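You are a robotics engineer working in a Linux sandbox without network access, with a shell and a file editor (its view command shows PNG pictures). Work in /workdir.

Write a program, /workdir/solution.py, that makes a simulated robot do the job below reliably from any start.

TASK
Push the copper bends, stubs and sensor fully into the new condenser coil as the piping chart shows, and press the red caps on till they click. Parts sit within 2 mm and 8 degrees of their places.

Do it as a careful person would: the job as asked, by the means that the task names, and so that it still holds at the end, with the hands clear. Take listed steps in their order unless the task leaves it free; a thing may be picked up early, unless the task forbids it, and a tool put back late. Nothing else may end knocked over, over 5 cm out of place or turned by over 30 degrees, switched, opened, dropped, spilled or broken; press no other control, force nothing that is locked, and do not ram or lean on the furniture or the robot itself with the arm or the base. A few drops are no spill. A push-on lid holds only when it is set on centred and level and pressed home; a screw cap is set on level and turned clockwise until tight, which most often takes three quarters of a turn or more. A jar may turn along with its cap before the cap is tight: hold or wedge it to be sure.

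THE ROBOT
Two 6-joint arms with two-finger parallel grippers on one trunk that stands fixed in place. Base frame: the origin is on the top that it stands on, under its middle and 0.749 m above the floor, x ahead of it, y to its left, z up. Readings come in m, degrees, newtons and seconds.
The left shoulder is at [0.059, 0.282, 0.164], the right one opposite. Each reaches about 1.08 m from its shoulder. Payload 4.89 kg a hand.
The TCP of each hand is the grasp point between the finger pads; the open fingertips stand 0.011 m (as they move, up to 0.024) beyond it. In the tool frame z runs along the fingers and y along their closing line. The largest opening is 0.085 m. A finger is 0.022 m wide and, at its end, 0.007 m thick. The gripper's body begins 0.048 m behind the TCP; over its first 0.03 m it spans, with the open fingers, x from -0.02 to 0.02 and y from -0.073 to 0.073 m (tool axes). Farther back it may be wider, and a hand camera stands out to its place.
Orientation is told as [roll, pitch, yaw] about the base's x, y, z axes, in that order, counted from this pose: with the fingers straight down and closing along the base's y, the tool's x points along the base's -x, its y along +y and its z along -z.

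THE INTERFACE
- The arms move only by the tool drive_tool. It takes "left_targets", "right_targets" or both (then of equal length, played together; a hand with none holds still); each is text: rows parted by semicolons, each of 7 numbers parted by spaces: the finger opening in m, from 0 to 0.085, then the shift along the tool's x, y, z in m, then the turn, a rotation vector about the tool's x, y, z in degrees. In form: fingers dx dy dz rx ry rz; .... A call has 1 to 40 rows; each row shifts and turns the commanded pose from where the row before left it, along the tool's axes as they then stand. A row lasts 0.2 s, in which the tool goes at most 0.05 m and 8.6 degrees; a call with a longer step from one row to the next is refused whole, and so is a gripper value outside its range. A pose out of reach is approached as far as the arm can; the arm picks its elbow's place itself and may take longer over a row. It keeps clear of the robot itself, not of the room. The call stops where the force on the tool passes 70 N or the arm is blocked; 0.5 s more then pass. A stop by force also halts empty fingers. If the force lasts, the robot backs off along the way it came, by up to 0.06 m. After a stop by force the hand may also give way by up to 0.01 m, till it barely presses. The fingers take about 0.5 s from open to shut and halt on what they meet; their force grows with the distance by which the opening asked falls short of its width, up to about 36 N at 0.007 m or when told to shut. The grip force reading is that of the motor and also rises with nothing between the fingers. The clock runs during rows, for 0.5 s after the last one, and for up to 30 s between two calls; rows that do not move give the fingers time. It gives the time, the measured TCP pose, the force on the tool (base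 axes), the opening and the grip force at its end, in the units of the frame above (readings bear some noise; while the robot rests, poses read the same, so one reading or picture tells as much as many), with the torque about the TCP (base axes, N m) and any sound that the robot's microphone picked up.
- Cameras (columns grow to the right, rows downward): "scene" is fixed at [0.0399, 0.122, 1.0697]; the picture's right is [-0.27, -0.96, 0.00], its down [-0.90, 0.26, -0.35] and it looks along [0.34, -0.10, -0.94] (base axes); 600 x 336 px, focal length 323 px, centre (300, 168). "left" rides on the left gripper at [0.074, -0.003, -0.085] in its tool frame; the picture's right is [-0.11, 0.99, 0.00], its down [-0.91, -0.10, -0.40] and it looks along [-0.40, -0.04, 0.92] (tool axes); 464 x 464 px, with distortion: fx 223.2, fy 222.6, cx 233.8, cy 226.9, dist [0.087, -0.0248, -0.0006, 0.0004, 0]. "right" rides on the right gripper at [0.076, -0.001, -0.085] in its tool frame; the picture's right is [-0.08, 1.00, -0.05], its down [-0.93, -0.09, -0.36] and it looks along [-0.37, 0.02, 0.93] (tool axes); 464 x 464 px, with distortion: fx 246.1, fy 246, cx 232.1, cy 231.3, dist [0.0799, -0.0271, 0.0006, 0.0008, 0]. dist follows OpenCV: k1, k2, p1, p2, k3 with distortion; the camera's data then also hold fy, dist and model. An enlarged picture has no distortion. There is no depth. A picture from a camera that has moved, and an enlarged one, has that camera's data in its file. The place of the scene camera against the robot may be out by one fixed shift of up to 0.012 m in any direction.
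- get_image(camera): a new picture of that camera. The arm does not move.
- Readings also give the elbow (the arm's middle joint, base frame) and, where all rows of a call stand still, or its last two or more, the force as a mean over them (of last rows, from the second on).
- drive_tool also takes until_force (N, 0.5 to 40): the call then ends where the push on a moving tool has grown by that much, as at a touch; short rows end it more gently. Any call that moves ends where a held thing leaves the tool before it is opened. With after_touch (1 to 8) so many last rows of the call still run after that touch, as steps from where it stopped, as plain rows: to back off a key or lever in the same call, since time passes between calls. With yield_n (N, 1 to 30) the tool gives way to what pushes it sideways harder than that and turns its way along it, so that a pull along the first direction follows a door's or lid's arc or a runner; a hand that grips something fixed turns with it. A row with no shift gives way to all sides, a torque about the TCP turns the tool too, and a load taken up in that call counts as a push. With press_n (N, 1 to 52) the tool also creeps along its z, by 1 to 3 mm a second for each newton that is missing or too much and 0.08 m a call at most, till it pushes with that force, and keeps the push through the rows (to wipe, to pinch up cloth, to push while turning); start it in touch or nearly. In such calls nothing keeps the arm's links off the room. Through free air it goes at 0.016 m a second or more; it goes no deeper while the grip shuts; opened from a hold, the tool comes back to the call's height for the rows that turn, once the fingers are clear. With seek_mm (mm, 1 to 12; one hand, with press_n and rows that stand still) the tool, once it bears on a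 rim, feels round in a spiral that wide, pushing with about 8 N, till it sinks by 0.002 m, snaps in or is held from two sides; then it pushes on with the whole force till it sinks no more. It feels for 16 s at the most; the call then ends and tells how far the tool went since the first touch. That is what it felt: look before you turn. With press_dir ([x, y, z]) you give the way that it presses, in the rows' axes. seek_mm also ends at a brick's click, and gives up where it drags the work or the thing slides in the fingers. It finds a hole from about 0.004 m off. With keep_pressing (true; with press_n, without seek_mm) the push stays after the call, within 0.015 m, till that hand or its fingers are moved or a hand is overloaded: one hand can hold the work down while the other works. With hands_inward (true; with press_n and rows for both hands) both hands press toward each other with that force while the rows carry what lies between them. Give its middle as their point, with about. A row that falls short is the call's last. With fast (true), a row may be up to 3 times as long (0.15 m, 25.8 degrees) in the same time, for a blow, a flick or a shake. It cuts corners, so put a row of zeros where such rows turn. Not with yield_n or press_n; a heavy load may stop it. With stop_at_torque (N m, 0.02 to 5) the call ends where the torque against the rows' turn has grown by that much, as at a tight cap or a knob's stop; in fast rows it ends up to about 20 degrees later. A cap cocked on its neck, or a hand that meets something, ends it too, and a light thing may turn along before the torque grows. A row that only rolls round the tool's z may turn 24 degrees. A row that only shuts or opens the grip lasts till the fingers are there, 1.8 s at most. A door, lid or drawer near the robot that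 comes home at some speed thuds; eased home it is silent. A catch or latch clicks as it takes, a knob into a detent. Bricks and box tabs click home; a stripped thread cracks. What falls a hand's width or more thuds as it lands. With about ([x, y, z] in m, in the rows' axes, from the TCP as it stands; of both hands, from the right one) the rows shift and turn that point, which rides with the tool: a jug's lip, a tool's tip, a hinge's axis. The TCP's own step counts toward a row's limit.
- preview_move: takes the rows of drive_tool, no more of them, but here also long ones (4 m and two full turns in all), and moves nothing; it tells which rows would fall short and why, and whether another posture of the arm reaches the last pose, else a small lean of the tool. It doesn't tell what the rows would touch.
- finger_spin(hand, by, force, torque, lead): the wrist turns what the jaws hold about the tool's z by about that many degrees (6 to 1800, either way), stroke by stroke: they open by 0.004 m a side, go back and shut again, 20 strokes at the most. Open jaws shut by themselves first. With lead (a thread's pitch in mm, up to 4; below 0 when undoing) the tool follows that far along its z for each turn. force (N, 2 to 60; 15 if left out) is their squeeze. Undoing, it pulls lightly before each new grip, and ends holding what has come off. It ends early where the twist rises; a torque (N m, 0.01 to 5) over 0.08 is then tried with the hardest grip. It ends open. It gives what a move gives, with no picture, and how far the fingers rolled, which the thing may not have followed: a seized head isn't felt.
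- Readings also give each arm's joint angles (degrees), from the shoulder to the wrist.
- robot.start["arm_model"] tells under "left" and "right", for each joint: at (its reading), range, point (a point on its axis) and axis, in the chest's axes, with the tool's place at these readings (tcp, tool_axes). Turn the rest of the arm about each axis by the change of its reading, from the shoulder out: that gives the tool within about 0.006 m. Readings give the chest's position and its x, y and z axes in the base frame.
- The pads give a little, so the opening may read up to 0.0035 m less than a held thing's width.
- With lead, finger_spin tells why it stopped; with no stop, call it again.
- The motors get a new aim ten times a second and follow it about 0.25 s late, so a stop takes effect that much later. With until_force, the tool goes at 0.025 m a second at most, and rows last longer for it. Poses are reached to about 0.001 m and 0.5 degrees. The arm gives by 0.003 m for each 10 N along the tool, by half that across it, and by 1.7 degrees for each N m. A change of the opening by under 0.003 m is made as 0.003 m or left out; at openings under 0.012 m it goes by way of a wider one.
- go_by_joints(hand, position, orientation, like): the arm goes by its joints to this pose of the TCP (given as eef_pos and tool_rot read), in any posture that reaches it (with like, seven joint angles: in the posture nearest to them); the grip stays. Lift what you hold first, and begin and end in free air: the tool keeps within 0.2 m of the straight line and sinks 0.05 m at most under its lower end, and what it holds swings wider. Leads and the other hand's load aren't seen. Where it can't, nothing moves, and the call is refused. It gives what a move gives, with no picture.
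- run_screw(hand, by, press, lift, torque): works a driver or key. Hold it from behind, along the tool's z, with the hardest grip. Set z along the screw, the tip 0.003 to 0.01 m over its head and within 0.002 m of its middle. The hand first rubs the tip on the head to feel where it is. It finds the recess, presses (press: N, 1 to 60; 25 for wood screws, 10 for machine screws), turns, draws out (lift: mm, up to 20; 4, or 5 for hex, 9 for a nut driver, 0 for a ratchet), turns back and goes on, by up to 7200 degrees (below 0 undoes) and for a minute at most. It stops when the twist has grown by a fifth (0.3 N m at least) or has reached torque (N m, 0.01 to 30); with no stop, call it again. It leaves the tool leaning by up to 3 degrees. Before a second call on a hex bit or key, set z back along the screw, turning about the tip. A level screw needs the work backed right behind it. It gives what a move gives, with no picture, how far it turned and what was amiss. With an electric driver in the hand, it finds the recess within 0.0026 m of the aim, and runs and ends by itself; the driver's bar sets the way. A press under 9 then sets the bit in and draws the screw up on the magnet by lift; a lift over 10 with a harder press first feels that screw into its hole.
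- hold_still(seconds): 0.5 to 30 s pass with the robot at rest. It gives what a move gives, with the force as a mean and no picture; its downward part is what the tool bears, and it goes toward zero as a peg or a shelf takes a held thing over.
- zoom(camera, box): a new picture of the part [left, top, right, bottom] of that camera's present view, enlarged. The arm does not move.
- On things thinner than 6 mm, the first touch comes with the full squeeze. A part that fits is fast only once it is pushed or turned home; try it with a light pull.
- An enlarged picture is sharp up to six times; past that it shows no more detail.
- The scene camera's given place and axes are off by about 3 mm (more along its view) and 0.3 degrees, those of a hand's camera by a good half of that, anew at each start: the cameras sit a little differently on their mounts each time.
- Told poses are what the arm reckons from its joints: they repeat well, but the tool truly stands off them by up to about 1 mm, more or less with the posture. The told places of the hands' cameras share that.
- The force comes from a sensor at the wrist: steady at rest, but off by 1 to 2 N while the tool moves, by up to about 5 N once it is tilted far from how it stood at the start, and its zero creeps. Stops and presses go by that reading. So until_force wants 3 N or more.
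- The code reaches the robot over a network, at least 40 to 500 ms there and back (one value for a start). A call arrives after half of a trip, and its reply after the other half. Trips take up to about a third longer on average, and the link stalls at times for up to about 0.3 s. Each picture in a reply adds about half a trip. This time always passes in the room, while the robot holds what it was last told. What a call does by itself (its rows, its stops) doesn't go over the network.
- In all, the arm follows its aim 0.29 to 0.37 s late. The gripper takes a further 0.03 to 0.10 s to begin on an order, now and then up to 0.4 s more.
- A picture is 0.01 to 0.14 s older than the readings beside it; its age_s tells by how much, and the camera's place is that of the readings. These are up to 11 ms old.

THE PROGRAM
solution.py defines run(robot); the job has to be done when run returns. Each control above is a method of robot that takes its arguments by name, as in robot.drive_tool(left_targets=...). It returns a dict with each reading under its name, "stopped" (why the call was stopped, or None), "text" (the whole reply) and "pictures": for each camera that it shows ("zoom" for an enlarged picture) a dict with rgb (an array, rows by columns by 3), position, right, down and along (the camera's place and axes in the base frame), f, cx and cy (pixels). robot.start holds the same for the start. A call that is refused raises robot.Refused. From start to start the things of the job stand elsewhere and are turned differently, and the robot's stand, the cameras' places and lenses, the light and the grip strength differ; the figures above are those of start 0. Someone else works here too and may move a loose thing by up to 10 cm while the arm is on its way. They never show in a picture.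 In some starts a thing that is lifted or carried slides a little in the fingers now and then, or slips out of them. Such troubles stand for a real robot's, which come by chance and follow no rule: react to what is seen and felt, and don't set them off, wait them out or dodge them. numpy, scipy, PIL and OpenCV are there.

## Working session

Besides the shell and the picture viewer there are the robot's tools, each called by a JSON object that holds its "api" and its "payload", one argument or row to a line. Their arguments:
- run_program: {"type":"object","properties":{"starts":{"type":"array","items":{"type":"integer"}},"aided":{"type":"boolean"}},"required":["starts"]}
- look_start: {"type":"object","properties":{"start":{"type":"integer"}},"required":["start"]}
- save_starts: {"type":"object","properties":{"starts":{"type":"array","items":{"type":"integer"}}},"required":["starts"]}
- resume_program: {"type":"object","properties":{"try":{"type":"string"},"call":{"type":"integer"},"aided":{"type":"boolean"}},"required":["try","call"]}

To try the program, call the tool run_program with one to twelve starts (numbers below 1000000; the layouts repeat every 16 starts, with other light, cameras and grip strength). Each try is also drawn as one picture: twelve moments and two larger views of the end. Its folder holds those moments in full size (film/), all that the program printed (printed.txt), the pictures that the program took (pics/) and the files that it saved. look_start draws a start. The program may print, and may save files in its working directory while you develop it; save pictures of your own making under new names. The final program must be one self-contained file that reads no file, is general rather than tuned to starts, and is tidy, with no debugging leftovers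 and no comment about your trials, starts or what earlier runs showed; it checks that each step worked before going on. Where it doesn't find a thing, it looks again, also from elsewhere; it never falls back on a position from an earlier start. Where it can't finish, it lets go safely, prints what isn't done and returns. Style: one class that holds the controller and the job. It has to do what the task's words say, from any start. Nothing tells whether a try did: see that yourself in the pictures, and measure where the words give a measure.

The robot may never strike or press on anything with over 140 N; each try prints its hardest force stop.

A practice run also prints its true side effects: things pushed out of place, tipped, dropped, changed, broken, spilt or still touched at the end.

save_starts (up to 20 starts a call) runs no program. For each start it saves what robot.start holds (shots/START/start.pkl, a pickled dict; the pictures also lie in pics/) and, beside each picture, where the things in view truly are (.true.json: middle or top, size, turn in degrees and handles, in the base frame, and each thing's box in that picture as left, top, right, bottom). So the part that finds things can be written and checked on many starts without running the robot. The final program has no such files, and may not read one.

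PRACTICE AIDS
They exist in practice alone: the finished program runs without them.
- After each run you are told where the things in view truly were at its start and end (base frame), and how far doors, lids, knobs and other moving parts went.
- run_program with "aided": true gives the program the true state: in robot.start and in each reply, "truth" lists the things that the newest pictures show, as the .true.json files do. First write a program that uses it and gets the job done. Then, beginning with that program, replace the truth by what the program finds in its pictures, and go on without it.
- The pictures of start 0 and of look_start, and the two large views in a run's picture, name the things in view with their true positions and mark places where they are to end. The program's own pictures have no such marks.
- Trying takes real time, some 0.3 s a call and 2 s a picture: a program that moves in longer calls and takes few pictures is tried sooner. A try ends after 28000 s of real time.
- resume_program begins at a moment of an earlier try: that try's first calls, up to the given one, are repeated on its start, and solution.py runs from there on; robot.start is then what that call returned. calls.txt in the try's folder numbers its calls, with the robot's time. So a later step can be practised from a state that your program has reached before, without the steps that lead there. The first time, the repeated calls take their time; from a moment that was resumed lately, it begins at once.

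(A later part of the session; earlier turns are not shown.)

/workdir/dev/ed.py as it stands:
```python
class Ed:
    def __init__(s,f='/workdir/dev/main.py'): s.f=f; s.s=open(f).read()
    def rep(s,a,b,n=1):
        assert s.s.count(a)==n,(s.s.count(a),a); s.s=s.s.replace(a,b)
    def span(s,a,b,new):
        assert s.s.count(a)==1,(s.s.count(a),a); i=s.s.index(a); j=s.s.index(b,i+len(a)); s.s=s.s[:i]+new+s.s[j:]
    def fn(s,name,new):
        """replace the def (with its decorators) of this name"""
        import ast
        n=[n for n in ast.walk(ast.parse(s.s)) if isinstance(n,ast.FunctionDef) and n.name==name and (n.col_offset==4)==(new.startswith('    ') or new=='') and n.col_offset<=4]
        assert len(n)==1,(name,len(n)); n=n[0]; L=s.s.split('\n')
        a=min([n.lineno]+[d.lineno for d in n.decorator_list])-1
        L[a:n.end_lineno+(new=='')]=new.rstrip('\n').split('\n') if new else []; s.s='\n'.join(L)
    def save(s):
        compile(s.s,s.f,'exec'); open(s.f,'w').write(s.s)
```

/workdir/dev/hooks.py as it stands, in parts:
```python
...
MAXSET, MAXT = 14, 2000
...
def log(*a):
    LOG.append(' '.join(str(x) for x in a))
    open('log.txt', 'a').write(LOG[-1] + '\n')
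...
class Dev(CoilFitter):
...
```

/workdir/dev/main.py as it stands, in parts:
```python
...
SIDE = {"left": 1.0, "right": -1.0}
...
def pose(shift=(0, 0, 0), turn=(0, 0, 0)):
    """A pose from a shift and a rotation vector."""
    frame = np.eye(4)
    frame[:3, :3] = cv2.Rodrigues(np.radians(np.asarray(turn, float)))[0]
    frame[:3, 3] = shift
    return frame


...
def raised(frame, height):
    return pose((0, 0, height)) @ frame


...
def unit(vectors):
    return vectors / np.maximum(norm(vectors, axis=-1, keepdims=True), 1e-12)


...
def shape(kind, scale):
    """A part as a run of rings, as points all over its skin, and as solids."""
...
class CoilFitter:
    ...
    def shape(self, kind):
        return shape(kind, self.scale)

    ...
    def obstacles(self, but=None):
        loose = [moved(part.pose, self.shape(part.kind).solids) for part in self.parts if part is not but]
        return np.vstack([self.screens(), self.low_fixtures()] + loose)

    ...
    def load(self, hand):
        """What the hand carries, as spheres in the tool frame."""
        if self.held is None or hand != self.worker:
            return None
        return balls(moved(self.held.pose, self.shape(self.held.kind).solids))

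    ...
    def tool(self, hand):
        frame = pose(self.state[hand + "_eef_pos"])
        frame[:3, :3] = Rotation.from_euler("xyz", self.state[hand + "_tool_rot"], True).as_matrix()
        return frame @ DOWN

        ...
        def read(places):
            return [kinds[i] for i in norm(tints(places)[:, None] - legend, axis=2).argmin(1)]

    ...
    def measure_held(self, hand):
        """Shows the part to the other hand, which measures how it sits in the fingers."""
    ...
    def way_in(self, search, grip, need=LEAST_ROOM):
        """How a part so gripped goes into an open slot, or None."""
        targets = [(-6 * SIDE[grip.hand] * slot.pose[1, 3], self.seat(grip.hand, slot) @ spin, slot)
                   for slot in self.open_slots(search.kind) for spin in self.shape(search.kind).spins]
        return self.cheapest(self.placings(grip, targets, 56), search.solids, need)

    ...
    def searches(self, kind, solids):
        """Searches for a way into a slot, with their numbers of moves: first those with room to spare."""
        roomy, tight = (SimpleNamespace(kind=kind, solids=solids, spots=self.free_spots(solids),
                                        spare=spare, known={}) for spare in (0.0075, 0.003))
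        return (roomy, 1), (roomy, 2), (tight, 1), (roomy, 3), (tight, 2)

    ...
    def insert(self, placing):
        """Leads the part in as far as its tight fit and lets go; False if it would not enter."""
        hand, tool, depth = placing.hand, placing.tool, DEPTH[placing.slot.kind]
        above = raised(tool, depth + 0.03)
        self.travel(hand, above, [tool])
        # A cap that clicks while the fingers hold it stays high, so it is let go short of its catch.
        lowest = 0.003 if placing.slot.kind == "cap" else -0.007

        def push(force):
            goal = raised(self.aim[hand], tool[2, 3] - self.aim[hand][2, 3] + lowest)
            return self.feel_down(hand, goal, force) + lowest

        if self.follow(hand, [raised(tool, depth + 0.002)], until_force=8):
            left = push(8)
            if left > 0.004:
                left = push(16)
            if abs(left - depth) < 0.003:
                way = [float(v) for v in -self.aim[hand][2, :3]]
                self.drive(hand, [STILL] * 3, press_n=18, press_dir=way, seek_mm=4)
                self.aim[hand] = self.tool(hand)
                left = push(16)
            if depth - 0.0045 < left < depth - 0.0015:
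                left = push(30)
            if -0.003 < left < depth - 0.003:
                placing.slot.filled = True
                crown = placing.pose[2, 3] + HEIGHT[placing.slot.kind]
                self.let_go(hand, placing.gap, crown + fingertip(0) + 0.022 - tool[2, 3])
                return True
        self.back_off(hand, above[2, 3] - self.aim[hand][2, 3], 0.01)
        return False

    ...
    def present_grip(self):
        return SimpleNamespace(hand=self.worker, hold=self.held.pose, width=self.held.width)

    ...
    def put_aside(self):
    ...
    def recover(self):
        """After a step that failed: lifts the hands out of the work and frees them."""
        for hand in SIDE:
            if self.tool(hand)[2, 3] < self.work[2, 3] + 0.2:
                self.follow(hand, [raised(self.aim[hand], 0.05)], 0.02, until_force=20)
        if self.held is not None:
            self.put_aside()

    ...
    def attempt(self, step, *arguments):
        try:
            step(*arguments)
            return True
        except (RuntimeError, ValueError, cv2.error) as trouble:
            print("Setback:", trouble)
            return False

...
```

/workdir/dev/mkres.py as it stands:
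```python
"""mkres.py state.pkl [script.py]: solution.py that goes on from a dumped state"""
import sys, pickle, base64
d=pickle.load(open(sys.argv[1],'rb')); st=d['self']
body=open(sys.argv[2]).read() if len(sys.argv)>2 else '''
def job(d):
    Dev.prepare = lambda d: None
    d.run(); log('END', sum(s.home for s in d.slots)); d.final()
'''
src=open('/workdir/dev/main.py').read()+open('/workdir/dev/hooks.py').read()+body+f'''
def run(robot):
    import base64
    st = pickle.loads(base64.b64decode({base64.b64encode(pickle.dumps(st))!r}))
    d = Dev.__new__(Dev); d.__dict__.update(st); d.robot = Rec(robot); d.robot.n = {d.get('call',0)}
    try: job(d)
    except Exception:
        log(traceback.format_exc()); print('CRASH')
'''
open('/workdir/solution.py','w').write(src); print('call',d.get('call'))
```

View /workdir/runs/060_start122/film.png

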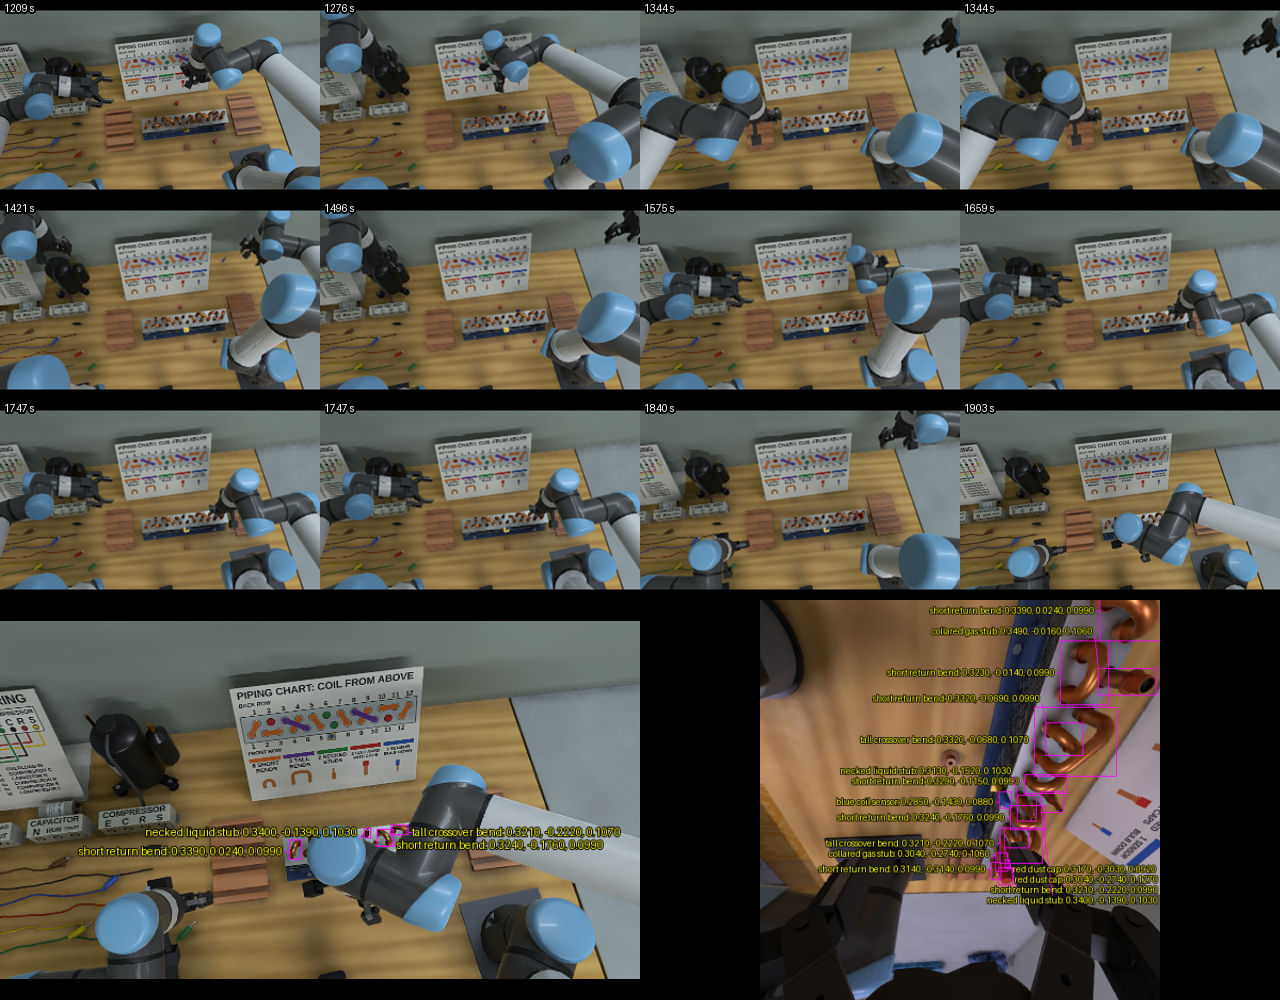

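```bash
cd /workdir/runs; python3 - <<'E'
import glob,re
for f in sorted(glob.glob('0[2-6]*/log.txt')):
    L=open(f).read().split('\n'); 
    for i,l in enumerate(L):
        if l.startswith('  held') and ' cap at' in l and i+1<len(L) and L[i+1].startswith('  insert'):
            t=re.search(r'tilt ([\d.]+)(?: ERR (\[.*?\]) truetilt (\d+))?',l[l.index(' cap at'):]); out=[]
            for m in L[i+2:i+9]:
                if m.startswith('HANDLE'): break
                if m.startswith('  feel'): a=re.findall(r'-?\d+\.\d*',m); out.append('%s(%s)'%(a[2],a[5]))
                elif m.startswith('  press'): a=re.findall(r'-?\d+\.\d*',m); out.append('P %s>%s'%(a[2],a[5]))
                elif 'snap' in m: out.append('snap')
                else: out.append(m[:30])
            print(f[:-8],t.groups(),' '.join(out))
E
```

```text
021_start68 ('2.3', '[ 0.   0.5 -0.3]', '0') 1.5(1.1) snap P 1.7>-0.5
021_start68 ('1.1', '[-0.   0.2 -0.4]', '0') 1.5(0.6) snap P 1.7>-0.2 END 17 calls 793 pics 190 t 16 FINAL necked front 7 [ 0.2 -0. FINAL collared front 11 [ 0.2  FINAL cap front 11 [ 0.2 -0.2 
021_start69 ('40.5', None, None) 5.3(2.2) 5.1(3.5) snap P 2.2>0.3
021_start69 ('13.2', '[ 0.5  0.2 -0.1]', '14') 2.(1.8) snap P 2.>0.2 END 17 calls 685 pics 149 t 12 FINAL necked front 7 [ 0.3 -0. FINAL collared front 11 [ 0.3  FINAL cap front 11 MISSING
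025_start81 ('1.1', None, None) 1.3(1.4) snap P 2.1>0.
025_start81 ('14.9', '[-0.6 -0.4  0.6]', '16') 1.6(1.2) snap P 1.7>-0.2 END 17 calls 678 pics 161 t 12 FINAL necked front 7 [0.2 0.3  FINAL collared front 11 [0.1 0 FINAL cap front 11 [0.1 0.3 1.
027_start75 ('13.1', '[ 1.1 -0.8 -0.2]', '14') 1.6(2.1) snap P 1.7>-0.1
027_start75 ('0.6', '[ 0.7  0.6 -1.1]', '1') 0.1(1.8) snap P 1.6>-0.3 END 17 calls 646 pics 141 t 13 FINAL necked front 7 [ 0.3 -0. FINAL collared front 11 [ 0.4  FINAL cap front 11 [ 0.4 -1.  
027_start79 ('15.7', '[0.  0.1 1. ]', '15') 1.3(0.2) snap P 1.9>-0.
027_start79 ('0.6', '[0.6 0.2 0.4]', '1') 1.3(1.1) snap P 1.8>-0.2 END 17 calls 583 pics 116 t 10 FINAL necked front 7 [-0.1  0. FINAL collared front 11 [0.  0 FINAL cap front 11 [0.  0.4 0.
027_start82 ('19.6', '[ 0.3  0.6 -0.1]', '15') 1.8(3.5) snap P 1.5>-0.3
027_start82 ('16.2', '[ 0.4 -0.4  0.5]', '15') 2.4(0.5) snap P 1.7>-0. END 17 calls 581 pics 117 t 11 FINAL necked front 7 [-0.7  0. FINAL collared front 11 [0.2 0 FINAL cap front 11 [0.2 0.1 0.
027_start84 ('0.6', '[ 0.4 -0.2  0.5]', '0') 1.7(1.6) snap P 2.>-0.1
027_start84 ('1.5', '[3.1 1.1 1.2]', '1') 12.2(1.3) 12.1(1.5)    NOTE call 638 t 1231.0 ['th 4.4(1.3) P 7.5>-4.6 SETBACK no cap is felt at back survey 53 call 679 cpu 1.8
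027_start88 ('4.7', '[ 1.  -0.5 -0.1]', '0') 1.5(-0.7) snap P 1.7>0.
027_start88 ('15.6', '[0.7 0.  0.2]', '15') 1.7(1.5) snap P 1.8>-0. END 17 calls 616 pics 131 t 10 FINAL necked front 7 [-0.4 -0. FINAL collared front 11 [-0.3  FINAL cap front 11 [-0.3 -0.3 
027_start90 ('1.0', '[-0.5 -0.7  0.4]', '1') 1.3(1.2) snap P 1.>-0.8
027_start90 ('26.7', '[-0.7  0.2  0.8]', '29') 1.7(1.0) snap P 1.4>-0.5 END 17 calls 694 pics 163 t 15 FINAL necked front 7 [ 0.2 -0. FINAL collared front 11 [0.3 0 FINAL cap front 11 [0.3 0.5 0.
027_start91 ('14.5', '[0.7 0.7 0.8]', '14') 1.8(2.2) snap P 1.6>-0.3
027_start91 ('1.4', '[-0.7  0.5  0.2]', '1') 1.9(1.6) snap P 1.5>-0.3 END 17 calls 574 pics 117 t 10 FINAL necked front 7 [ 1.  -0. FINAL collared front 11 [ 1.4  FINAL cap front 11 [ 1.4 -0.7 
027_start92 ('0.1', '[ 0.2 -0.6  0.4]', '1') 1.8(1.1) snap P 1.8>-0.4
027_start92 ('0.4', '[0.8 0.5 0.1]', '1') 1.6(2.2) snap P 1.5>-0.9 END 17 calls 575 pics 117 t 10 FINAL necked front 7 [-0.2 -0. FINAL collared front 11 [-0.   FINAL cap front 11 [-0.  -0.6 
027_start93 ('1.1', '[-0.2 -0.   1.5]', '1') 2.2(1.4) snap P 2.1>0.1
027_start93 ('0.1', '[-0.  -0.2 -0.6]', '1') 1.8(1.5) snap P 2.>0.5 END 17 calls 646 pics 137 t 13 FINAL necked front 7 [ 0.4 -0. FINAL collared front 11 [0.7 0 FINAL cap front 11 [0.7 0.2 0.
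027_start94 ('0.8', None, None) 1.7(2.4) snap P 1.6>-0.3
027_start94 ('1.7', '[ 0.6 -0.3  0.2]', '1') 1.8(3.0) snap P 1.9>-0.3 END 17 calls 585 pics 119 t 11 FINAL necked front 7 [ 0.1  0. FINAL collared front 11 [ 0.7  FINAL cap front 11 MISSING
027_start95 ('13.3', '[-0.6 -0.2 -0. ]', '15') 1.4(1.1) snap P 2.1>0.
027_start95 ('0.5', None, None) 1.5(0.9) snap P 1.5>-0.2 END 17 calls 610 pics 131 t 10 FINAL necked front 7 [ 0.6 -0. FINAL collared front 11 [1.  0 FINAL cap front 11 MISSING
030_start100 ('1.2', '[ 1.  -0.2  0.5]', '0')    NOTE call 706 t 1391.5 ['he    NOTE call 707 t 1393.4 ['he    NOTE call 708 t 1397.4 ['he 1.3(0.3)    NOTE call 709 t 1398.8 ['he    NOTE call 710 t 1400.0 ['he    NOTE call 711 t 1401.5 ['he
030_start100 ('1.2', '[ 1.2 -0.8  0.5]', '0')    NOTE call 735 t 1450.2 ['he    NOTE call 736 t 1452.2 ['he    NOTE call 737 t 1456.0 ['he 1.(0.8)    NOTE call 738 t 1457.5 ['he    NOTE call 739 t 1458.7 ['he    NOTE call 740 t 1460.1 ['he
030_start101 ('15.3', '[-0.6  0.8  0. ]', '14') 1.8(2.4) snap P 1.6>-0.3
030_start101 ('26.3', '[0.1 0.1 0.2]', '27') 1.5(1.9) snap P 1.2>-0.7 END 17 calls 624 pics 128 t 12 FINAL necked front 7 [0.4 0.2  FINAL collared front 11 [ 0.5  FINAL cap front 11 [ 0.5 -0.1 
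030_start102 ('0.1', '[ 0.2  1.1 -0.5]', '1') 1.9(0.6) snap P 1.8>0.2
030_start102 ('0.7', '[-0.4 -0.8  0.8]', '1') 2.(1.3) snap P 1.6>-0.4 END 17 calls 586 pics 117 t 10 FINAL necked front 7 [-0.5  0. FINAL collared front 11 [ 0.2  FINAL cap front 11 [ 0.2 -0.4 
030_start103 ('1.7', '[-0.   0.1 -0.3]', '1') 2.(1.0) snap P 2.2>0.4
030_start103 ('0.6', '[-0.3  0.3  1.5]', '1') 1.7(1.1) snap P 1.6>-0.4 END 17 calls 843 pics 205 t 16 FINAL necked front 7 [ 0.7 -0. FINAL collared front 11 [ 1.4  FINAL cap front 11 [ 1.4 -1.  
030_start104 ('2.0', '[ 0.6 -0.  -0.5]', '1') 1.5(0.0) snap P 1.6>-0.2
030_start104 ('15.5', '[ 0.2 -0.3  0.2]', '15') 1.9(1.3) snap P 1.8>-0.1 END 17 calls 577 pics 116 t 12 FINAL necked front 7 [ 0.3  0. FINAL collared front 11 [ 0.6  FINAL cap front 11 [0.6 0.1 0.
030_start105 ('17.3', '[ 0.6 -0.7  0.7]', '16') 1.9(3.8) snap P 1.6>0.
030_start105 ('0.3', '[-0.2  0.3  0.5]', '1') 1.8(2.1) snap P 1.6>-0.4 END 17 calls 609 pics 122 t 11 FINAL necked front 7 [ 0.2 -0. FINAL collared front 11 [ 0.1  FINAL cap front 11 [ 0.1 -0.5 
030_start106 ('0.2', '[ 0.3 -0.5  0. ]', '0') 1.6(1.8) snap P 1.7>-0.3
030_start106 ('27.8', '[-0.5  0.4  0.5]', '29') 1.3(2.3) snap P 1.6>-0.4 END 17 calls 630 pics 128 t 11 FINAL necked front 7 [ 0.5 -0. FINAL collared front 11 [-0.5  FINAL cap front 11 [-0.5 -0.6 
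030_start89 ('14.3', '[-0.1 -0.4  0.3]', '15') 0.6(2.2) snap P 1.8>-0.
030_start89 ('1.2', '[0.3 0.9 1. ]', '1') 1.1(1.1) snap P 2.>-0. END 17 calls 664 pics 157 t 14 FINAL necked front 7 [0.6 0.1  FINAL collared front 11 [0.3 0 FINAL cap front 11 [0.3 0.1 0.
030_start96 ('0.6', '[ 0.  -0.3 -0.4]', '1') 0.8(1.6) snap P 1.8>0.
030_start96 ('1.8', '[ 0.7 -0.3 -0.2]', '2') 0.8(1.7) snap P 1.9>-0.3 END 17 calls 582 pics 116 t 11 FINAL necked front 7 [-0.7 -0. FINAL collared front 11 [-0.8  FINAL cap front 11 [-0.8  0.2 
030_start97 ('15.5', '[1.1 0.2 0.6]', '14') 1.6(1.0) snap P 1.7>-0.2
030_start97 ('1.1', '[0.9 0.8 0.1]', '1') 1.6(3.0) snap P 1.7>-0.1 END 17 calls 578 pics 116 t 11 FINAL necked front 7 [-0.4  0. FINAL collared front 11 [0.6 0 FINAL cap front 11 [0.6 0.1 0.
030_start98 ('15.8', '[-0.2  0.7  1.2]', '15') 1.3(1.6) snap P 1.6>-0.3
030_start98 ('15.7', '[ 0.4  0.4 -0.4]', '15') 1.6(1.4) snap P 1.9>-0. END 17 calls 585 pics 116 t 11 FINAL necked front 7 [ 0.3 -0. FINAL collared front 11 [ 0.1  FINAL cap front 11 [ 0.1 -0.2 
030_start99 ('27.7', '[-0.5  0.2  1.3]', '30') 1.2(0.3) snap P 1.7>-0.3
030_start99 ('0.6', '[1.  0.7 1.4]', '0') 1.2(-0.1) snap P 1.5>-0.1 END 17 calls 594 pics 119 t 10 FINAL necked front 7 [0.3 0.4  FINAL collared front 11 [ 0.1  FINAL cap front 11 [ 0.1 -0.1 
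047_start125 ('0.4', None, None) 1.6(1.0) snap P 1.9>0.
047_start125 ('0.2', '[-0.2 -0.3  0.6]', '0') 1.9(0.7) snap P 2.1>0.1 END 17 calls 607 pics 122 t 11 FINAL necked front 7 [ 0.3 -0. FINAL collared front 11 [ 0.5  FINAL cap front 11 MISSING
050_start125 ('0.5', None, None) 2.8(-1.0) snap P 1.5>-0.6
050_start125 ('0.1', '[-0.3 -0.2  0. ]', '0') 2.8(-0.7) snap P 1.7>-0.4 END 17 calls 652 pics 139 t 12 FINAL necked front 7 [ 0.5 -0. FINAL collared front 11 [0.7 0 FINAL cap front 11 MISSING
050_start127 ('15.2', '[ 0.1 -0.  -0.3]', '14') 2.5(1.0) snap P 2.1>0.2
050_start127 ('1.3', None, None) 2.8(-0.1) snap P 1.6>0. END 17 calls 582 pics 116 t 10 FINAL necked front 7 [-0.1 -0. FINAL collared front 11 [ 0.2  FINAL cap front 11 MISSING
050_start130 ('14.5', '[-0.1 -0.3  0.1]', '15') 2.1(0.0) snap P 1.7>-0.1
050_start130 ('15.6', '[0.5 0.4 0.2]', '15') 2.6(0.0) snap P 2.>-0. END 17 calls 585 pics 116 t 11 FINAL necked front 7 [-0.3 -0. FINAL collared front 11 [ 0.6  FINAL cap front 11 [ 0.6 -0.1 
050_start32 ('0.9', '[0.9 0.1 1.5]', '1') 2.9(0.5) snap P 1.8>0.1
050_start32 ('14.2', '[0.  0.  1.5]', '14') 3.1(-0.5) snap P 1.8>0.1 END 17 calls 811 pics 194 t 16 FINAL necked front 7 [0.2 0.2  FINAL collared front 11 [0.3 0 FINAL cap front 11 [0.3 0.4 0.
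050_start39 ('1.4', '[-1.4 -0.3  0.3]', '1') 3.2(0.4) snap P 1.6>-0.4
050_start39 ('0.4', '[-0.2 -1.   1.3]', '1') 2.7(0.1) snap P 1.3>-0.4 END 17 calls 1031 pics 306 t 2 FINAL necked front 7 [-0.7  1. FINAL collared front 11 [ 0.1  FINAL cap front 11 [0.1 0.2 0.
054_start122 ('53.2', '[-0.3  0.7  0.8]', '52')   SLOTDROP SETBACK the cap has slipped ca survey 81 call 958 cpu 4.3     S 0.78 cap at [184.4 -73.7     S 0.39 necked at [ 222.8 -     S 0.55 cap at [289.5 353.8     S 0.54 necked at [315.5 39
054_start122 ('45.5', '[-0.7 -0.2  0.5]', '45') 2.6(-1.5) snap P 2.1>-0.1 END 17 FINAL necked front 7 [0.3 0.   FINAL collared front 11 [0.4 0 FINAL cap front 11 [0.4 0.6 0.
058_start122 ('0.8', None, None) 2.8(-0.5) snap P 2.>-0.1
058_start122 ('29.3', '[-0.5  0.6  0.6]', '29') 2.4(0.2) snap P 2.1>-0.1 END 17 FINAL necked front 7 [0.3 0.   FINAL collared front 11 [0.4 0 FINAL cap front 11 MISSING
060_start122 ('25.7', '[0.2 0.9 0.8]', '29') 5.8(-0.2) 5.8(7.1) SETBACK no cap is felt at fron survey 76 call 896 cpu 5.4     S 0.36 necked at [ 221.2 -     S 0.47 necked at [313.1 39     S 0.51 sensor at [379.2 44
060_start122 ('0.9', '[-0.8  1.   0.1]', '1') 3.3(-1.5) snap P 2.>0.1
```

```bash
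cd /workdir/dev; CROP=.05 python3 show.py 60:122:74 58:122:58; python3 - <<'E'
import cv2,numpy as np
a=cv2.imread('/workdir/pics/a.png'); b=cv2.imread('/workdir/runs/060_start122/film/07_1659s.png'); print(b.shape)
h,w=b.shape[:2]; b=b[int(.4*h):int(.85*h),int(.5*w):int(.85*w)]; k=a.shape[1]/b.shape[1]*.6
b=cv2.resize(b,None,fx=k,fy=k,interpolation=cv2.INTER_CUBIC); b=np.pad(b,((0,0),(0,a.shape[1]-b.shape[1]),(0,0)))
cv2.imwrite('/workdir/pics/b.png',np.vstack([a,b]))
E
```

```text
(400, 640, 3)
```

View /workdir/pics/b.png

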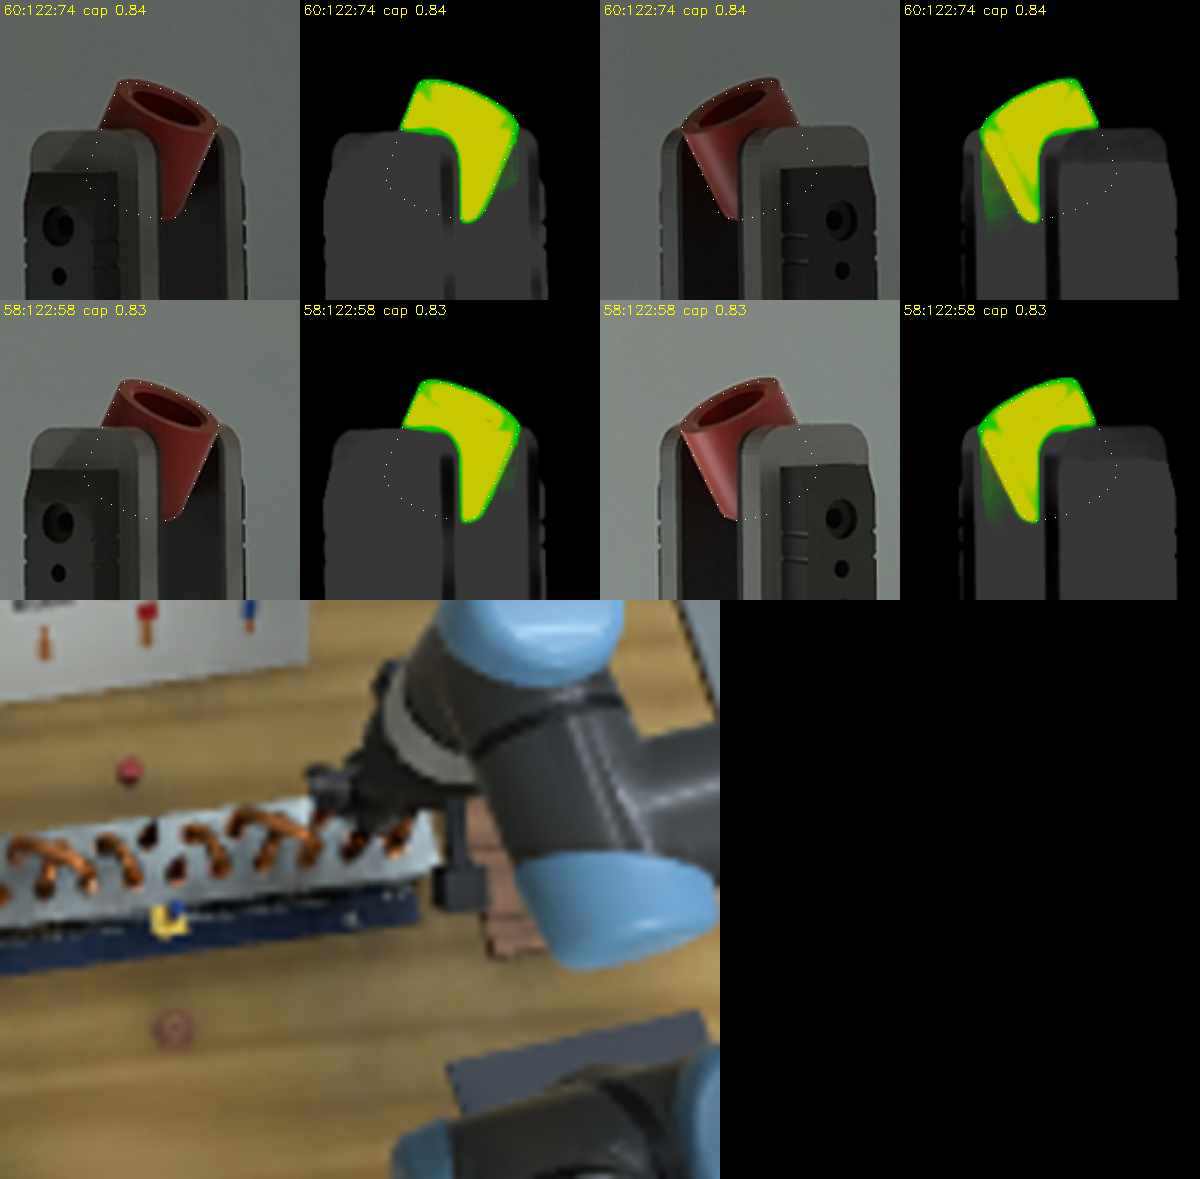

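```bash
cd /workdir/runs; python3 - <<'E'
import glob,re,collections,numpy as np
R=collections.defaultdict(list)
for f in sorted(glob.glob('0[2-6]*/log.txt')):
    L=[l for l in open(f).read().split('\n') if not l.startswith('   NOTE')]
    for i,l in enumerate(L):
        if l.startswith('  held') and i+1<len(L) and L[i+1].startswith('  insert'):
            k=re.search(r'(\w+) at \[',l).group(1); fe=[]; end=None
            for m in L[i+2:i+12]:
                if m.startswith('  feel'): a=re.findall(r'-?\d+\.\d*',m); fe.append(float(a[2]))
                elif m.startswith('  press'): a=re.findall(r'-?\d+\.\d*',m); end=(float(a[2]),float(a[5])); break
                else: end=m[:45]; break
            R[k].append((f[:-8],fe,end))
for k,v in R.items():
    ok=[x for x in v if isinstance(x[2],tuple) and -2.5<x[2][1]<3]
    print(k,len(v),len(ok),np.percentile([x[1][-1] for x in ok],[0,2,10,50,90,98,100]))
    for x in v:
        if x not in ok: print('    ',x)
    print('   high ok',[(x[1],x[2]) for x in sorted(ok,key=lambda x:-x[1][-1])[:4]])
E
grep -l "Not done" 0[2-6]*/printed.txt | while read f; do echo "$f: $(grep 'Not done' $f | cut -c1-120)"; done; grep -c "has slipped" 0[2-6]*/printed.txt 0[2-6]*/log.txt | grep -v ':0' | tr '\n' ' '
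```

```text
short 378 310 [-2.2 -0.6 -0.3  0.2  0.7  1.   2.9]
     ('021_start68', [-1.0], '   STOP call 135 stopped in row 5 (left hand)')
     ('027_start75', [8.5, 8.1], '   STOP call 187 stopped in row 3 (right hand')
     ('027_start75', [6.3, 0.0], '   STOP call 255 stopped in row 4 (right hand')
     ('027_start92', [0.1], '   STOP call 221 stopped in row 2 (right hand')
     ('030_start100', [0.1], '   STOP call 102 stopped in row 5 (left hand)')
     ('030_start103', [0.6], '   STOP call 143 stopped in row 9 (left hand)')
     ('030_start104', [0.1], '   STOP call 278 stopped in row 7 (right hand')
     ('030_start105', [-0.2], '   STOP call 250 stopped in row 8 (right hand')
     ('032_start111', [], '  INSERT FAILED')
     ('032_start111', [1.2], 'SETBACK no short bend is felt at front 12-bac')
     ('032_start111', [], '  INSERT FAILED')
     ('032_start111', [], '  INSERT FAILED')
     ('032_start111', [], '  INSERT FAILED')
     ('032_start111', [], '  INSERT FAILED')
     ('032_start111', [], '  INSERT FAILED')
     ('032_start111', [], '  INSERT FAILED')
     ('032_start111', [], '  INSERT FAILED')
     ('032_start111', [], '  INSERT FAILED')
     ('032_start111', [], '  INSERT FAILED')
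     ('032_start111', [], '  INSERT FAILED')
     ('032_start111', [], '  INSERT FAILED')
     ('032_start111', [], '  INSERT FAILED')
     ('032_start111', [], '  INSERT FAILED')
     ('032_start111', [], '  INSERT FAILED')
     ('032_start111', [], '  INSERT FAILED')
     ('033_start111', [], '  INSERT FAILED')
     ('033_start111', [0.1], 'SETBACK no short bend is felt at front 12-bac')
     ('033_start111', [], '  INSERT FAILED')
     ('033_start111', [], '  INSERT FAILED')
     ('033_start111', [], '  INSERT FAILED')
     ('033_start111', [], '  INSERT FAILED')
     ('033_start111', [], '  INSERT FAILED')
     ('033_start111', [], '  INSERT FAILED')
     ('033_start111', [], '  INSERT FAILED')
     ('033_start111', [], '  INSERT FAILED')
     ('033_start111', [], '  INSERT FAILED')
     ('033_start111', [], '  INSERT FAILED')
     ('033_start111', [], '  INSERT FAILED')
     ('033_start111', [], '  INSERT FAILED')
     ('033_start111', [], '  INSERT FAILED')
     ('033_start111', [], '  INSERT FAILED')
     ('033_start111', [], '  INSERT FAILED')
     ('033_start111', [], '  INSERT FAILED')
     ('033_start111', [], '   STOP call 486 stopped in row 8 (right hand')
     ('033_start111', [], '  INSERT FAILED')
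     ('033_start111', [], '  INSERT FAILED')
     ('033_start111', [], '  INSERT FAILED')
     ('033_start111', [], '  INSERT FAILED')
     ('033_start111', [], '  INSERT FAILED')
     ('033_start111', [], '  INSERT FAILED')
     ('033_start111', [], '  INSERT FAILED')
     ('033_start111', [], '  INSERT FAILED')
     ('033_start111', [], '  INSERT FAILED')
     ('033_start111', [], '  INSERT FAILED')
     ('033_start111', [], '  INSERT FAILED')
     ('033_start111', [], '  INSERT FAILED')
     ('033_start111', [], '  INSERT FAILED')
     ('033_start111', [7.4, 7.1, 5.2, -0.7], 'SETBACK no short bend is felt at front 12-bac')
     ('033_start111', [-3.7], '  INSERT FAILED')
     ('033_start111', [-3.6], '  INSERT FAILED')
     ('033_start111', [-3.0], 'SETBACK no short bend is felt at front 12-bac')
     ('035_start100', [0.1], '   STOP call 106 stopped in row 6 (left hand)')
     ('035_start111', [], '   STOP call 99 stopped in row 9 (left hand):')
     ('035_start114', [0.4], '   STOP call 102 stopped in row 7 (left hand)')
     ('035_start75', [-0.1], '   STOP call 109 stopped in row 7 (right hand')
     ('050_start122', [7.7, 6.7], '   STOP call 191 stopped in row 3 (right hand')
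     ('050_start32', [], '   STOP call 357 stopped in row 8 (right hand')
     ('050_start39', [0.0], '   STOP call 105 stopped in row 3 (left hand)')
   high ok [([2.9], (0.1, -0.7)), ([1.2], (-0.2, -0.7)), ([1.1], (0.1, -0.9)), ([1.1], (-0.4, -1.1))]
tall 72 69 [-2.3   -1.412 -0.52   0.     0.6    0.7    0.8  ]
     ('030_start99', [7.2, -3.4], '  INSERT FAILED')
     ('033_start111', [-3.4], '  INSERT FAILED')
     ('033_start111', [-2.9], 'SETBACK no tall bend is felt at front 10-back')
   high ok [([0.8], (0.5, -0.2)), ([0.7], (0.7, 0.1)), ([0.7], (0.3, -0.2)), ([0.7], (0.4, -0.4))]
collared 84 69 [-0.6 -0.6 -0.3  0.2  0.7  0.9  1. ]
     ('033_start111', [9.1, 8.6], '   STOP call 1608 stopped in row 3 (right han')
     ('033_start111', [8.1, 7.7], '   STOP call 1619 stopped in row 3 (right han')
     ('033_start111', [8.1, 8.1], '   STOP call 1630 stopped in row 3 (right han')
     ('033_start111', [-3.8], '  INSERT FAILED')
     ('033_start111', [9.2, 8.5, 7.6], '  INSERT FAILED')
     ('033_start111', [7.9, 8.0], '   STOP call 1675 stopped in row 3 (right han')
     ('033_start111', [8.8, 8.4, 7.8], '  INSERT FAILED')
     ('033_start111', [7.9, 7.8], '   STOP call 1712 stopped in row 3 (right han')
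     ('033_start111', [8.1, 8.0], '   STOP call 1723 stopped in row 3 (right han')
     ('033_start111', [8.8, 8.6], '   STOP call 1749 stopped in row 3 (right han')
     ('033_start111', [8.4, 8.2], '   STOP call 1760 stopped in row 3 (right han')
     ('033_start111', [-4.8], '  INSERT FAILED')
     ('033_start111', [8.7, 8.4], '   STOP call 1794 stopped in row 3 (right han')
     ('033_start111', [-4.3], '  INSERT FAILED')
     ('033_start111', [8.9, 8.6], '   STOP call 1813 stopped in row 3 (right han')
   high ok [([1.0], (0.7, 1.0)), ([0.9], (0.6, 0.5)), ([0.9], (0.9, 0.6)), ([0.8], (0.5, 0.3))]
necked 72 69 [-0.9   -0.628 -0.2    0.2    0.7    0.864  1.6  ]
     ('033_start111', [9.2, 8.8, 7.9], '  INSERT FAILED')
     ('033_start111', [7.8, 7.4, 7.0, 6.4], '  INSERT FAILED')
     ('033_start111', [3.9], 'SETBACK no necked stub is felt at back 6 call')
   high ok [([1.6], (0.7, 0.5)), ([0.9], (0.7, 0.3)), ([0.8], (0.7, 0.3)), ([0.8], (0.9, 0.4))]
sensor 36 33 [ 0.2    0.392  0.62   1.1   11.36  12.712 13.8  ]
     ('021_start68', [18.8, 18.7], '   STOP call 720 stopped in row 3 (right hand')
     ('050_start122', [], '   STOP call 559 stopped in row 5 (right hand')
     ('054_start122', [], '  SLOTDROP')
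   high ok [([17.1, 13.8], (14.0, 0.5)), ([17.8, 12.1], (11.6, 0.7)), ([17.5, 11.7], (11.6, 0.4)), ([14.2, 11.4], (11.0, 0.3))]
cap 70 67 [0.1   0.664 1.2   1.7   2.8   3.268 5.1  ]
     ('027_start84', [12.2, 12.1, 4.4], (7.5, -4.6))
     ('054_start122', [], '  SLOTDROP')
     ('060_start122', [5.8, 5.8], 'SETBACK no cap is felt at front 11 call 871 t')
   high ok [([5.3, 5.1], (2.2, 0.3)), ([3.3], (2.0, 0.1)), ([3.2], (1.6, -0.4)), ([3.1], (1.8, 0.1))]
020_start69/printed.txt: Not done: short bend at front 4-back 4, tall bend at front 5-back 3
024_start81/printed.txt: Not done: cap at front 11, cap at back 2, necked stub at back 6, sensor at the well
027_start84/printed.txt: Not done: cap at back 2
031_start111/printed.txt: Not done: necked stub at front 7, cap at front 11, cap at back 2, short bend at front 12-back 12
020_start65/printed.txt:1 020_start68/printed.txt:6 020_start69/printed.txt:1 020_start70/printed.txt:1 024_start76/printed.txt:2 024_start80/printed.txt:1 024_start85/printed.txt:1 024_start86/printed.txt:1 031_start107/printed.txt:4 031_start111/printed.txt:4 031_start112/printed.txt:1 031_start116/printed.txt:1 031_start117/printed.txt:1 031_start118/printed.txt:1 036_start120/printed.txt:1 036_start122/printed.txt:2 036_start129/printed.txt:2 036_start130/printed.txt:1 021_start68/log.txt:2 021_start69/log.txt:1 027_start75/log.txt:1 027_start88/log.txt:1 027_start93/log.txt:1 030_start103/log.txt:3 033_start111/log.txt:2 035_start103/log.txt:2 035_start111/log.txt:1 050_start122/log.txt:1 050_start125/log.txt:1 050_start32/log.txt:3 050_start39/log.txt:2 054_start122/log.txt:2 060_start122/log.txt:2 
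```

```bash
cd /workdir/dev; python3 - <<'E'
from ed import *
e=Ed()
e.rep('''        # A cap that clicks while the fingers hold it stays high, so it is let go short of its catch.
        lowest = 0.003 if placing.slot.kind == "cap" else -0.007
''','''        # A cap is let go just short of its catch: held, it would click too high; stuck sooner, it is cocked.
        lowest, highest = (0.003, 0.004) if placing.slot.kind == "cap" else (-0.007, depth - 0.003)
''')
e.rep("if -0.003 < left < depth - 0.003:","if -0.003 < left < highest:")
e.save()
E
awk 'length>110' main.py
cat > j5.py <<'E'

MAXT = 5000; MAXSET = 8
OFFS = [(0, 0), (0, .0035), (0, 0), (.003, 0), (-.0025, 0), (0, 0), (0, 0), (.002, 0), (-.0035, 0), (.0025, .001), (0, 0)]
_in = Dev.insert
def ins(s, p):
    o = OFFS.pop() if OFFS else (0, 0); y = p.tool[:3, 1]
    p.tool = pose(o[0] * unit(np.cross(y, [0, 0, 1])) + o[1] * y * [1, 1, 0]) @ p.tool; log('  OFFSET', o)
    return _in(s, p)
Dev.insert = ins
def job(d):
    def prep(s):
        s.state = s.robot.hold_still(seconds=0.5); s.aim = {h: s.tool(h) for h in SIDE}
        s.held.pose, s.held.measured = raised(np.array(HELD), -np.median(s.slides['right'])), True
        search, _ = s.searches('cap', s.obstacles())[0]
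        for i in range(6):
            if i: s.measure_held('right')
            p = s.way_in(search, s.present_grip())
            if p is None: break
            if s.insert(p): s.attempt(s.press_home, 'right', p.slot); return
        s.put_aside()
    Dev.prepare = lambda s: s.attempt(prep, s) or s.recover()
    d.run(); log('END', sum(s.home for s in d.slots))
E
python3 - <<'E'
import pickle
d=pickle.load(open('/workdir/runs/060_start122/074_held.pkl','rb')); open('/workdir/dev/j5.py','a').write('HELD = %r\n'%d['result'].pose.tolist())
E
python3 mkres.py ../runs/060_start122/074_held.pkl j5.py
```

```text
call 861
```

{"api": "resume_program", "payload": {
  "try": "060_start122",
  "call": 861,
  "aided": true
}}

```text
start 122: the program ran to its end; ended at 2361 s after 319 calls; force stops 3, the hardest at 115 N; side effects: none; picture: runs/061_start122/film.png
truly, at the start (base frame, m): short return bend middle [0.451, 0.28, 0.014], turned 93.0 degrees; short return bend middle [0.508, 0.159, 0.014], turned -53.0 degrees; short return bend middle [0.35, 0.272, 0.014], turned -65.0 degrees; short return bend middle [0.422, -0.036, 0.014], turned -13.0 degrees; short return bend middle [0.228, -0.192, 0.014], turned -154.0 degrees; short return bend middle [0.455, -0.209, 0.014], turned -118.0 degrees; short return bend middle [0.385, -0.295, 0.001], turned 84.0 degrees; tall crossover bend middle [0.394, 0.162, 0.03], turned -94.0 degrees; necked liquid stub middle [0.414, 0.256, 0.017], turned -122.0 degrees; collared gas stub middle [0.465, 0.03, 0.02], turned -80.0 degrees; tall crossover bend middle [0.348, -0.453, 0.03], turned -94.0 degrees; necked liquid stub middle [0.427, -0.28, 0.017], turned 42.0 degrees; blue coil sensor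 middle [0.225, -0.042, 0.016], turned 146.0 degrees; red dust cap middle [0.221, -0.271, 0.004], turned 121.0 degrees; red dust cap middle [0.443, -0.14, 0.004], turned -54.0 degrees; piping chart middle [0.582, -0.109, 0.128], turned -93.0 degrees
truly, at the end (base frame, m): short return bend middle [0.332, -0.069, 0.099], turned 146.0 degrees; short return bend middle [0.323, -0.014, 0.099], turned 86.0 degrees; short return bend middle [0.339, 0.024, 0.099], turned -34.0 degrees; short return bend middle [0.314, -0.313, 0.099], turned 146.0 degrees; short return bend middle [0.324, -0.176, 0.099], turned -154.0 degrees; short return bend middle [0.33, -0.276, 0.099], turned -94.0 degrees; short return bend middle [0.329, -0.115, 0.099], turned 26.0 degrees; short return bend middle [0.321, -0.222, 0.099], turned -34.0 degrees; tall crossover bend middle [0.332, -0.068, 0.107], turned -124.0 degrees; necked liquid stub middle [0.34, -0.139, 0.103], turned -158.0 degrees; tall crossover bend middle [0.321, -0.222, 0.107], turned -124.0 degrees; necked liquid stub middle [0.313, -0.152, 0.103], turned -9.0 degrees; collared gas stub middle [0.304, -0.274, 0.106], turned 7.0 degrees; blue coil sensor middle [0.546, -0.366, 0.001], turned 3.0 degrees; red dust cap middle [0.304, -0.274, 0.127], turned 172.0 degrees; red dust cap middle [0.349, -0.016, 0.127], turned 20.0 degrees
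All parts are pressed home.
```

```bash
cd /workdir/dev; cp main.py ../solution.py; grep -v '^    S ' ../runs/061_start122/log.txt | cut -c1-220 | head -80
```

```text
  OFFSET (0, 0)
  insert front 11 tooltilt 26 room 3.9 call 862
SETBACK the cap has slipped call 863 t 1642.0 ['prep', 'ins', 'insert', 'insert', 'travel', 'go', 'follow', '<genexpr>', 'drive', 'check_grip']
survey 76 call 889 cpu 8.8
SETBACK no cap is felt at front 11 call 893 t 1690.7 ['press_home', 'press_home']
survey 78 call 918 cpu 5.6
HANDLE cap [ 420.5 -152.3    7.5] call 918 t 1719.9 cpu 17
  fit 79 2 q 0.89 cap at [ 420.9 -152.5    3. ] tilt 0.5
  pick right w 17.8 cost -0.2 tooltilt 0 room 9.2 q [ 19.  13. 131. 144.  90. 156.] call 922
  picked 18.0 t 1746.1
  held 80 q 0.77 foot moved [ 0.4  0.1 -1.1] [-0.2 -1.6 -0. ] cap at [ 443. -194.  216.] tilt 1.7
  OFFSET (0.0025, 0.001)
  insert front 11 tooltilt 2 room 2.8 call 933
  feel [ 0.3 -0.3 12.4] [-1.6, -0.5, -0.6]
  feel [ 0.4 -0.3 12.3] [-1.4, -0.7, -0.5]
   NOTE call 938 t 1782.6 ['the right tool went since the first touch: [0.0003, -0.0001, 0.0]']
  feel [1.  0.3 6.7] [-1.5, 0.1, 16.2]
  INSERT FAILED
  held 81 q 0.74 foot moved [ 4.1  0.1 -2.9] [ 0.2 25.2 -0.1] cap at [ 443.2 -193.9  217.8] tilt 23.6
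  OFFSET (-0.0035, 0)
  insert front 11 tooltilt 24 room 3.9 call 944
  feel [ 1.   0.3 12.7] [-0.9, -0.6, -0.4]
  feel [ 0.5  0.5 12.7] [-0.9, -0.6, 0.6]
   NOTE call 949 t 1816.6 ['the right tool went since the first touch: [-0.0002, 0.0, 0.0]']
  feel [ 0.6  0.2 12.4] [-1.1, -0.5, 0.7]
  INSERT FAILED
  held 82 q 0.73 foot moved [-0.2  0.2 -1.2] [ 0.2  4.6 -0.1] cap at [ 443.3 -193.6  217.8] tilt 28.1
  OFFSET (0.002, 0)
  insert front 11 tooltilt 28 room 3.1 call 955
  feel [ 0.6  0.3 13.1] [-1.6, -0.7, 0.3]
  feel [ 0.7  0.4 13.1] [-1.7, -1.0, 0.1]
   NOTE call 960 t 1849.8 ['the right tool went since the first touch: [-0.0003, 0.0, -0.0001]']
  feel [ 1.3  0.1 12.2] [-1.4, -0.9, -0.2]
  INSERT FAILED
  SETDOWN [191.9 -15.5  -0.7] lying call 962
  feel [0.1 0.1 5. ] [-1.3, -0.7, -0.7]
HANDLE cap [ 220.9 -271.9    3.5] call 967 t 1863.6 cpu 20
  fit 83 2 q 0.92 cap at [ 221.7 -271.8    3.9] tilt 0.6 ERR [ 0.7 -0.8 -0.1] truetilt 0
  pick right w 17.8 cost 1.6 tooltilt 30 room 7.0 q [ 40.  -6. 157. 143. 119. 103.] call 971
  picked 18.0 t 1885.6
  held 84 q 0.84 foot moved [ 0.4 -0.  -1. ] [ 0.1  0.3 -0. ] cap at [ 441.7 -195.3  213.2] tilt 30.3 ERR [-0.3 -0.3  0.2] truetilt 30
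  OFFSET (0, 0)
  insert front 11 tooltilt 30 room 3.6 call 981
  feel [-0.1  0.1  4.2] [-1.2, -0.8, -0.7]
  feel [-0.1  0.1  4.2] [-1.3, -0.8, -0.7]
  INSERT FAILED
  held 85 q 0.85 foot moved [-0.5 -0.1 -0.1] [ 0.1 -4.2 -0. ] cap at [ 441.3 -195.4  213. ] tilt 26.2 ERR [-0.7  0.6 -0. ] truetilt 30
  OFFSET (0, 0)
  insert front 11 tooltilt 26 room 4.3 call 990
  feel [ 0.4 -0.2  3. ] [-0.9, -0.7, -0.5]
   NOTE call 999 t 1923.3 ['heard: snap']
  press cap right from [0.6 0.1 1.9] to [ 0.4 -0.8  0.1] [-4.0, 1.7, 47.7] click
HANDLE cap [195.9 -15.5   6.7] call 1004 t 1930.3 cpu 24
  fit 86 2 q 0.92 cap at [187.  -17.    3.8] tilt 0.7
  pick right w 17.8 cost -0.2 tooltilt 1 room 9.1 q [ 54.   9. 135. 144.  89.  41.] call 1008
  picked 18.0 t 1945.6
  held 87 q 0.78 foot moved [-0.1 -0.2 -0.4] [ 0.6  0.2 -0. ] cap at [ 442.9 -193.3  215.1] tilt 0.7
  OFFSET (-0.0025, 0)
  insert back 2 tooltilt 1 room 4.1 call 1018
  feel [ 0.8 -0.  12.7] [-1.6, -0.6, -0.9]
  feel [0.5 0.5 4.8] [-2.3, -1.0, 5.1]
  INSERT FAILED
  held 88 q 0.77 foot moved [-1.5 -0.1 -1.7] [ 0.2 -6.1  0. ] cap at [ 443.9 -193.8  216.5] tilt 6.2
  OFFSET (0.003, 0)
  insert back 2 tooltilt 6 room 4.2 call 1027
  feel [ 0.1  0.2 12.3] [-1.7, -0.3, -0.9]
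  feel [ 0.9  0.7 11.4] [-1.6, -0.3, -1.8]
   NOTE call 1032 t 1992.3 ['the right tool went since the first touch: [-0.0007, 0.0007, -0.0001]']
  feel [0.5 1.7 4.1] [-0.1, -0.5, 10.1]
  INSERT FAILED
   STOP call 1037 stopped in row 9 (right hand): the held thing left the tool; the commanded pose is now the measured one
   NOTE call 1037 t 2000.5 ['heard: thud']
SETBACK the cap has slipped call 1037 t 2000.5 ['handle', 'handle', 'measure_held', 'measure_held', 'travel', 'go', 'follow', '<genexpr>', 'drive', 'check_grip']
survey 90 call 1062 cpu 5.5
HANDLE cap [ 480.2 -193.9    3.5] call 1062 t 2029.9 cpu 34
  fit 91 2 q 0.92 cap at [ 479.9 -193.6    4.8] tilt 179.2
  DRAG left tooltilt 7 [-38.6 -10.4   0. ] call 1066
  feel [-0.1  0.9  4.8] [0.2, 1.0, 0.0]
HANDLE cap [ 452.8 -200.8    4.8] call 1075 t 2095.4 cpu 63
  fit 92 2 q 0.91 cap at [ 484.7 -197.2    4.8] tilt 178.3
```

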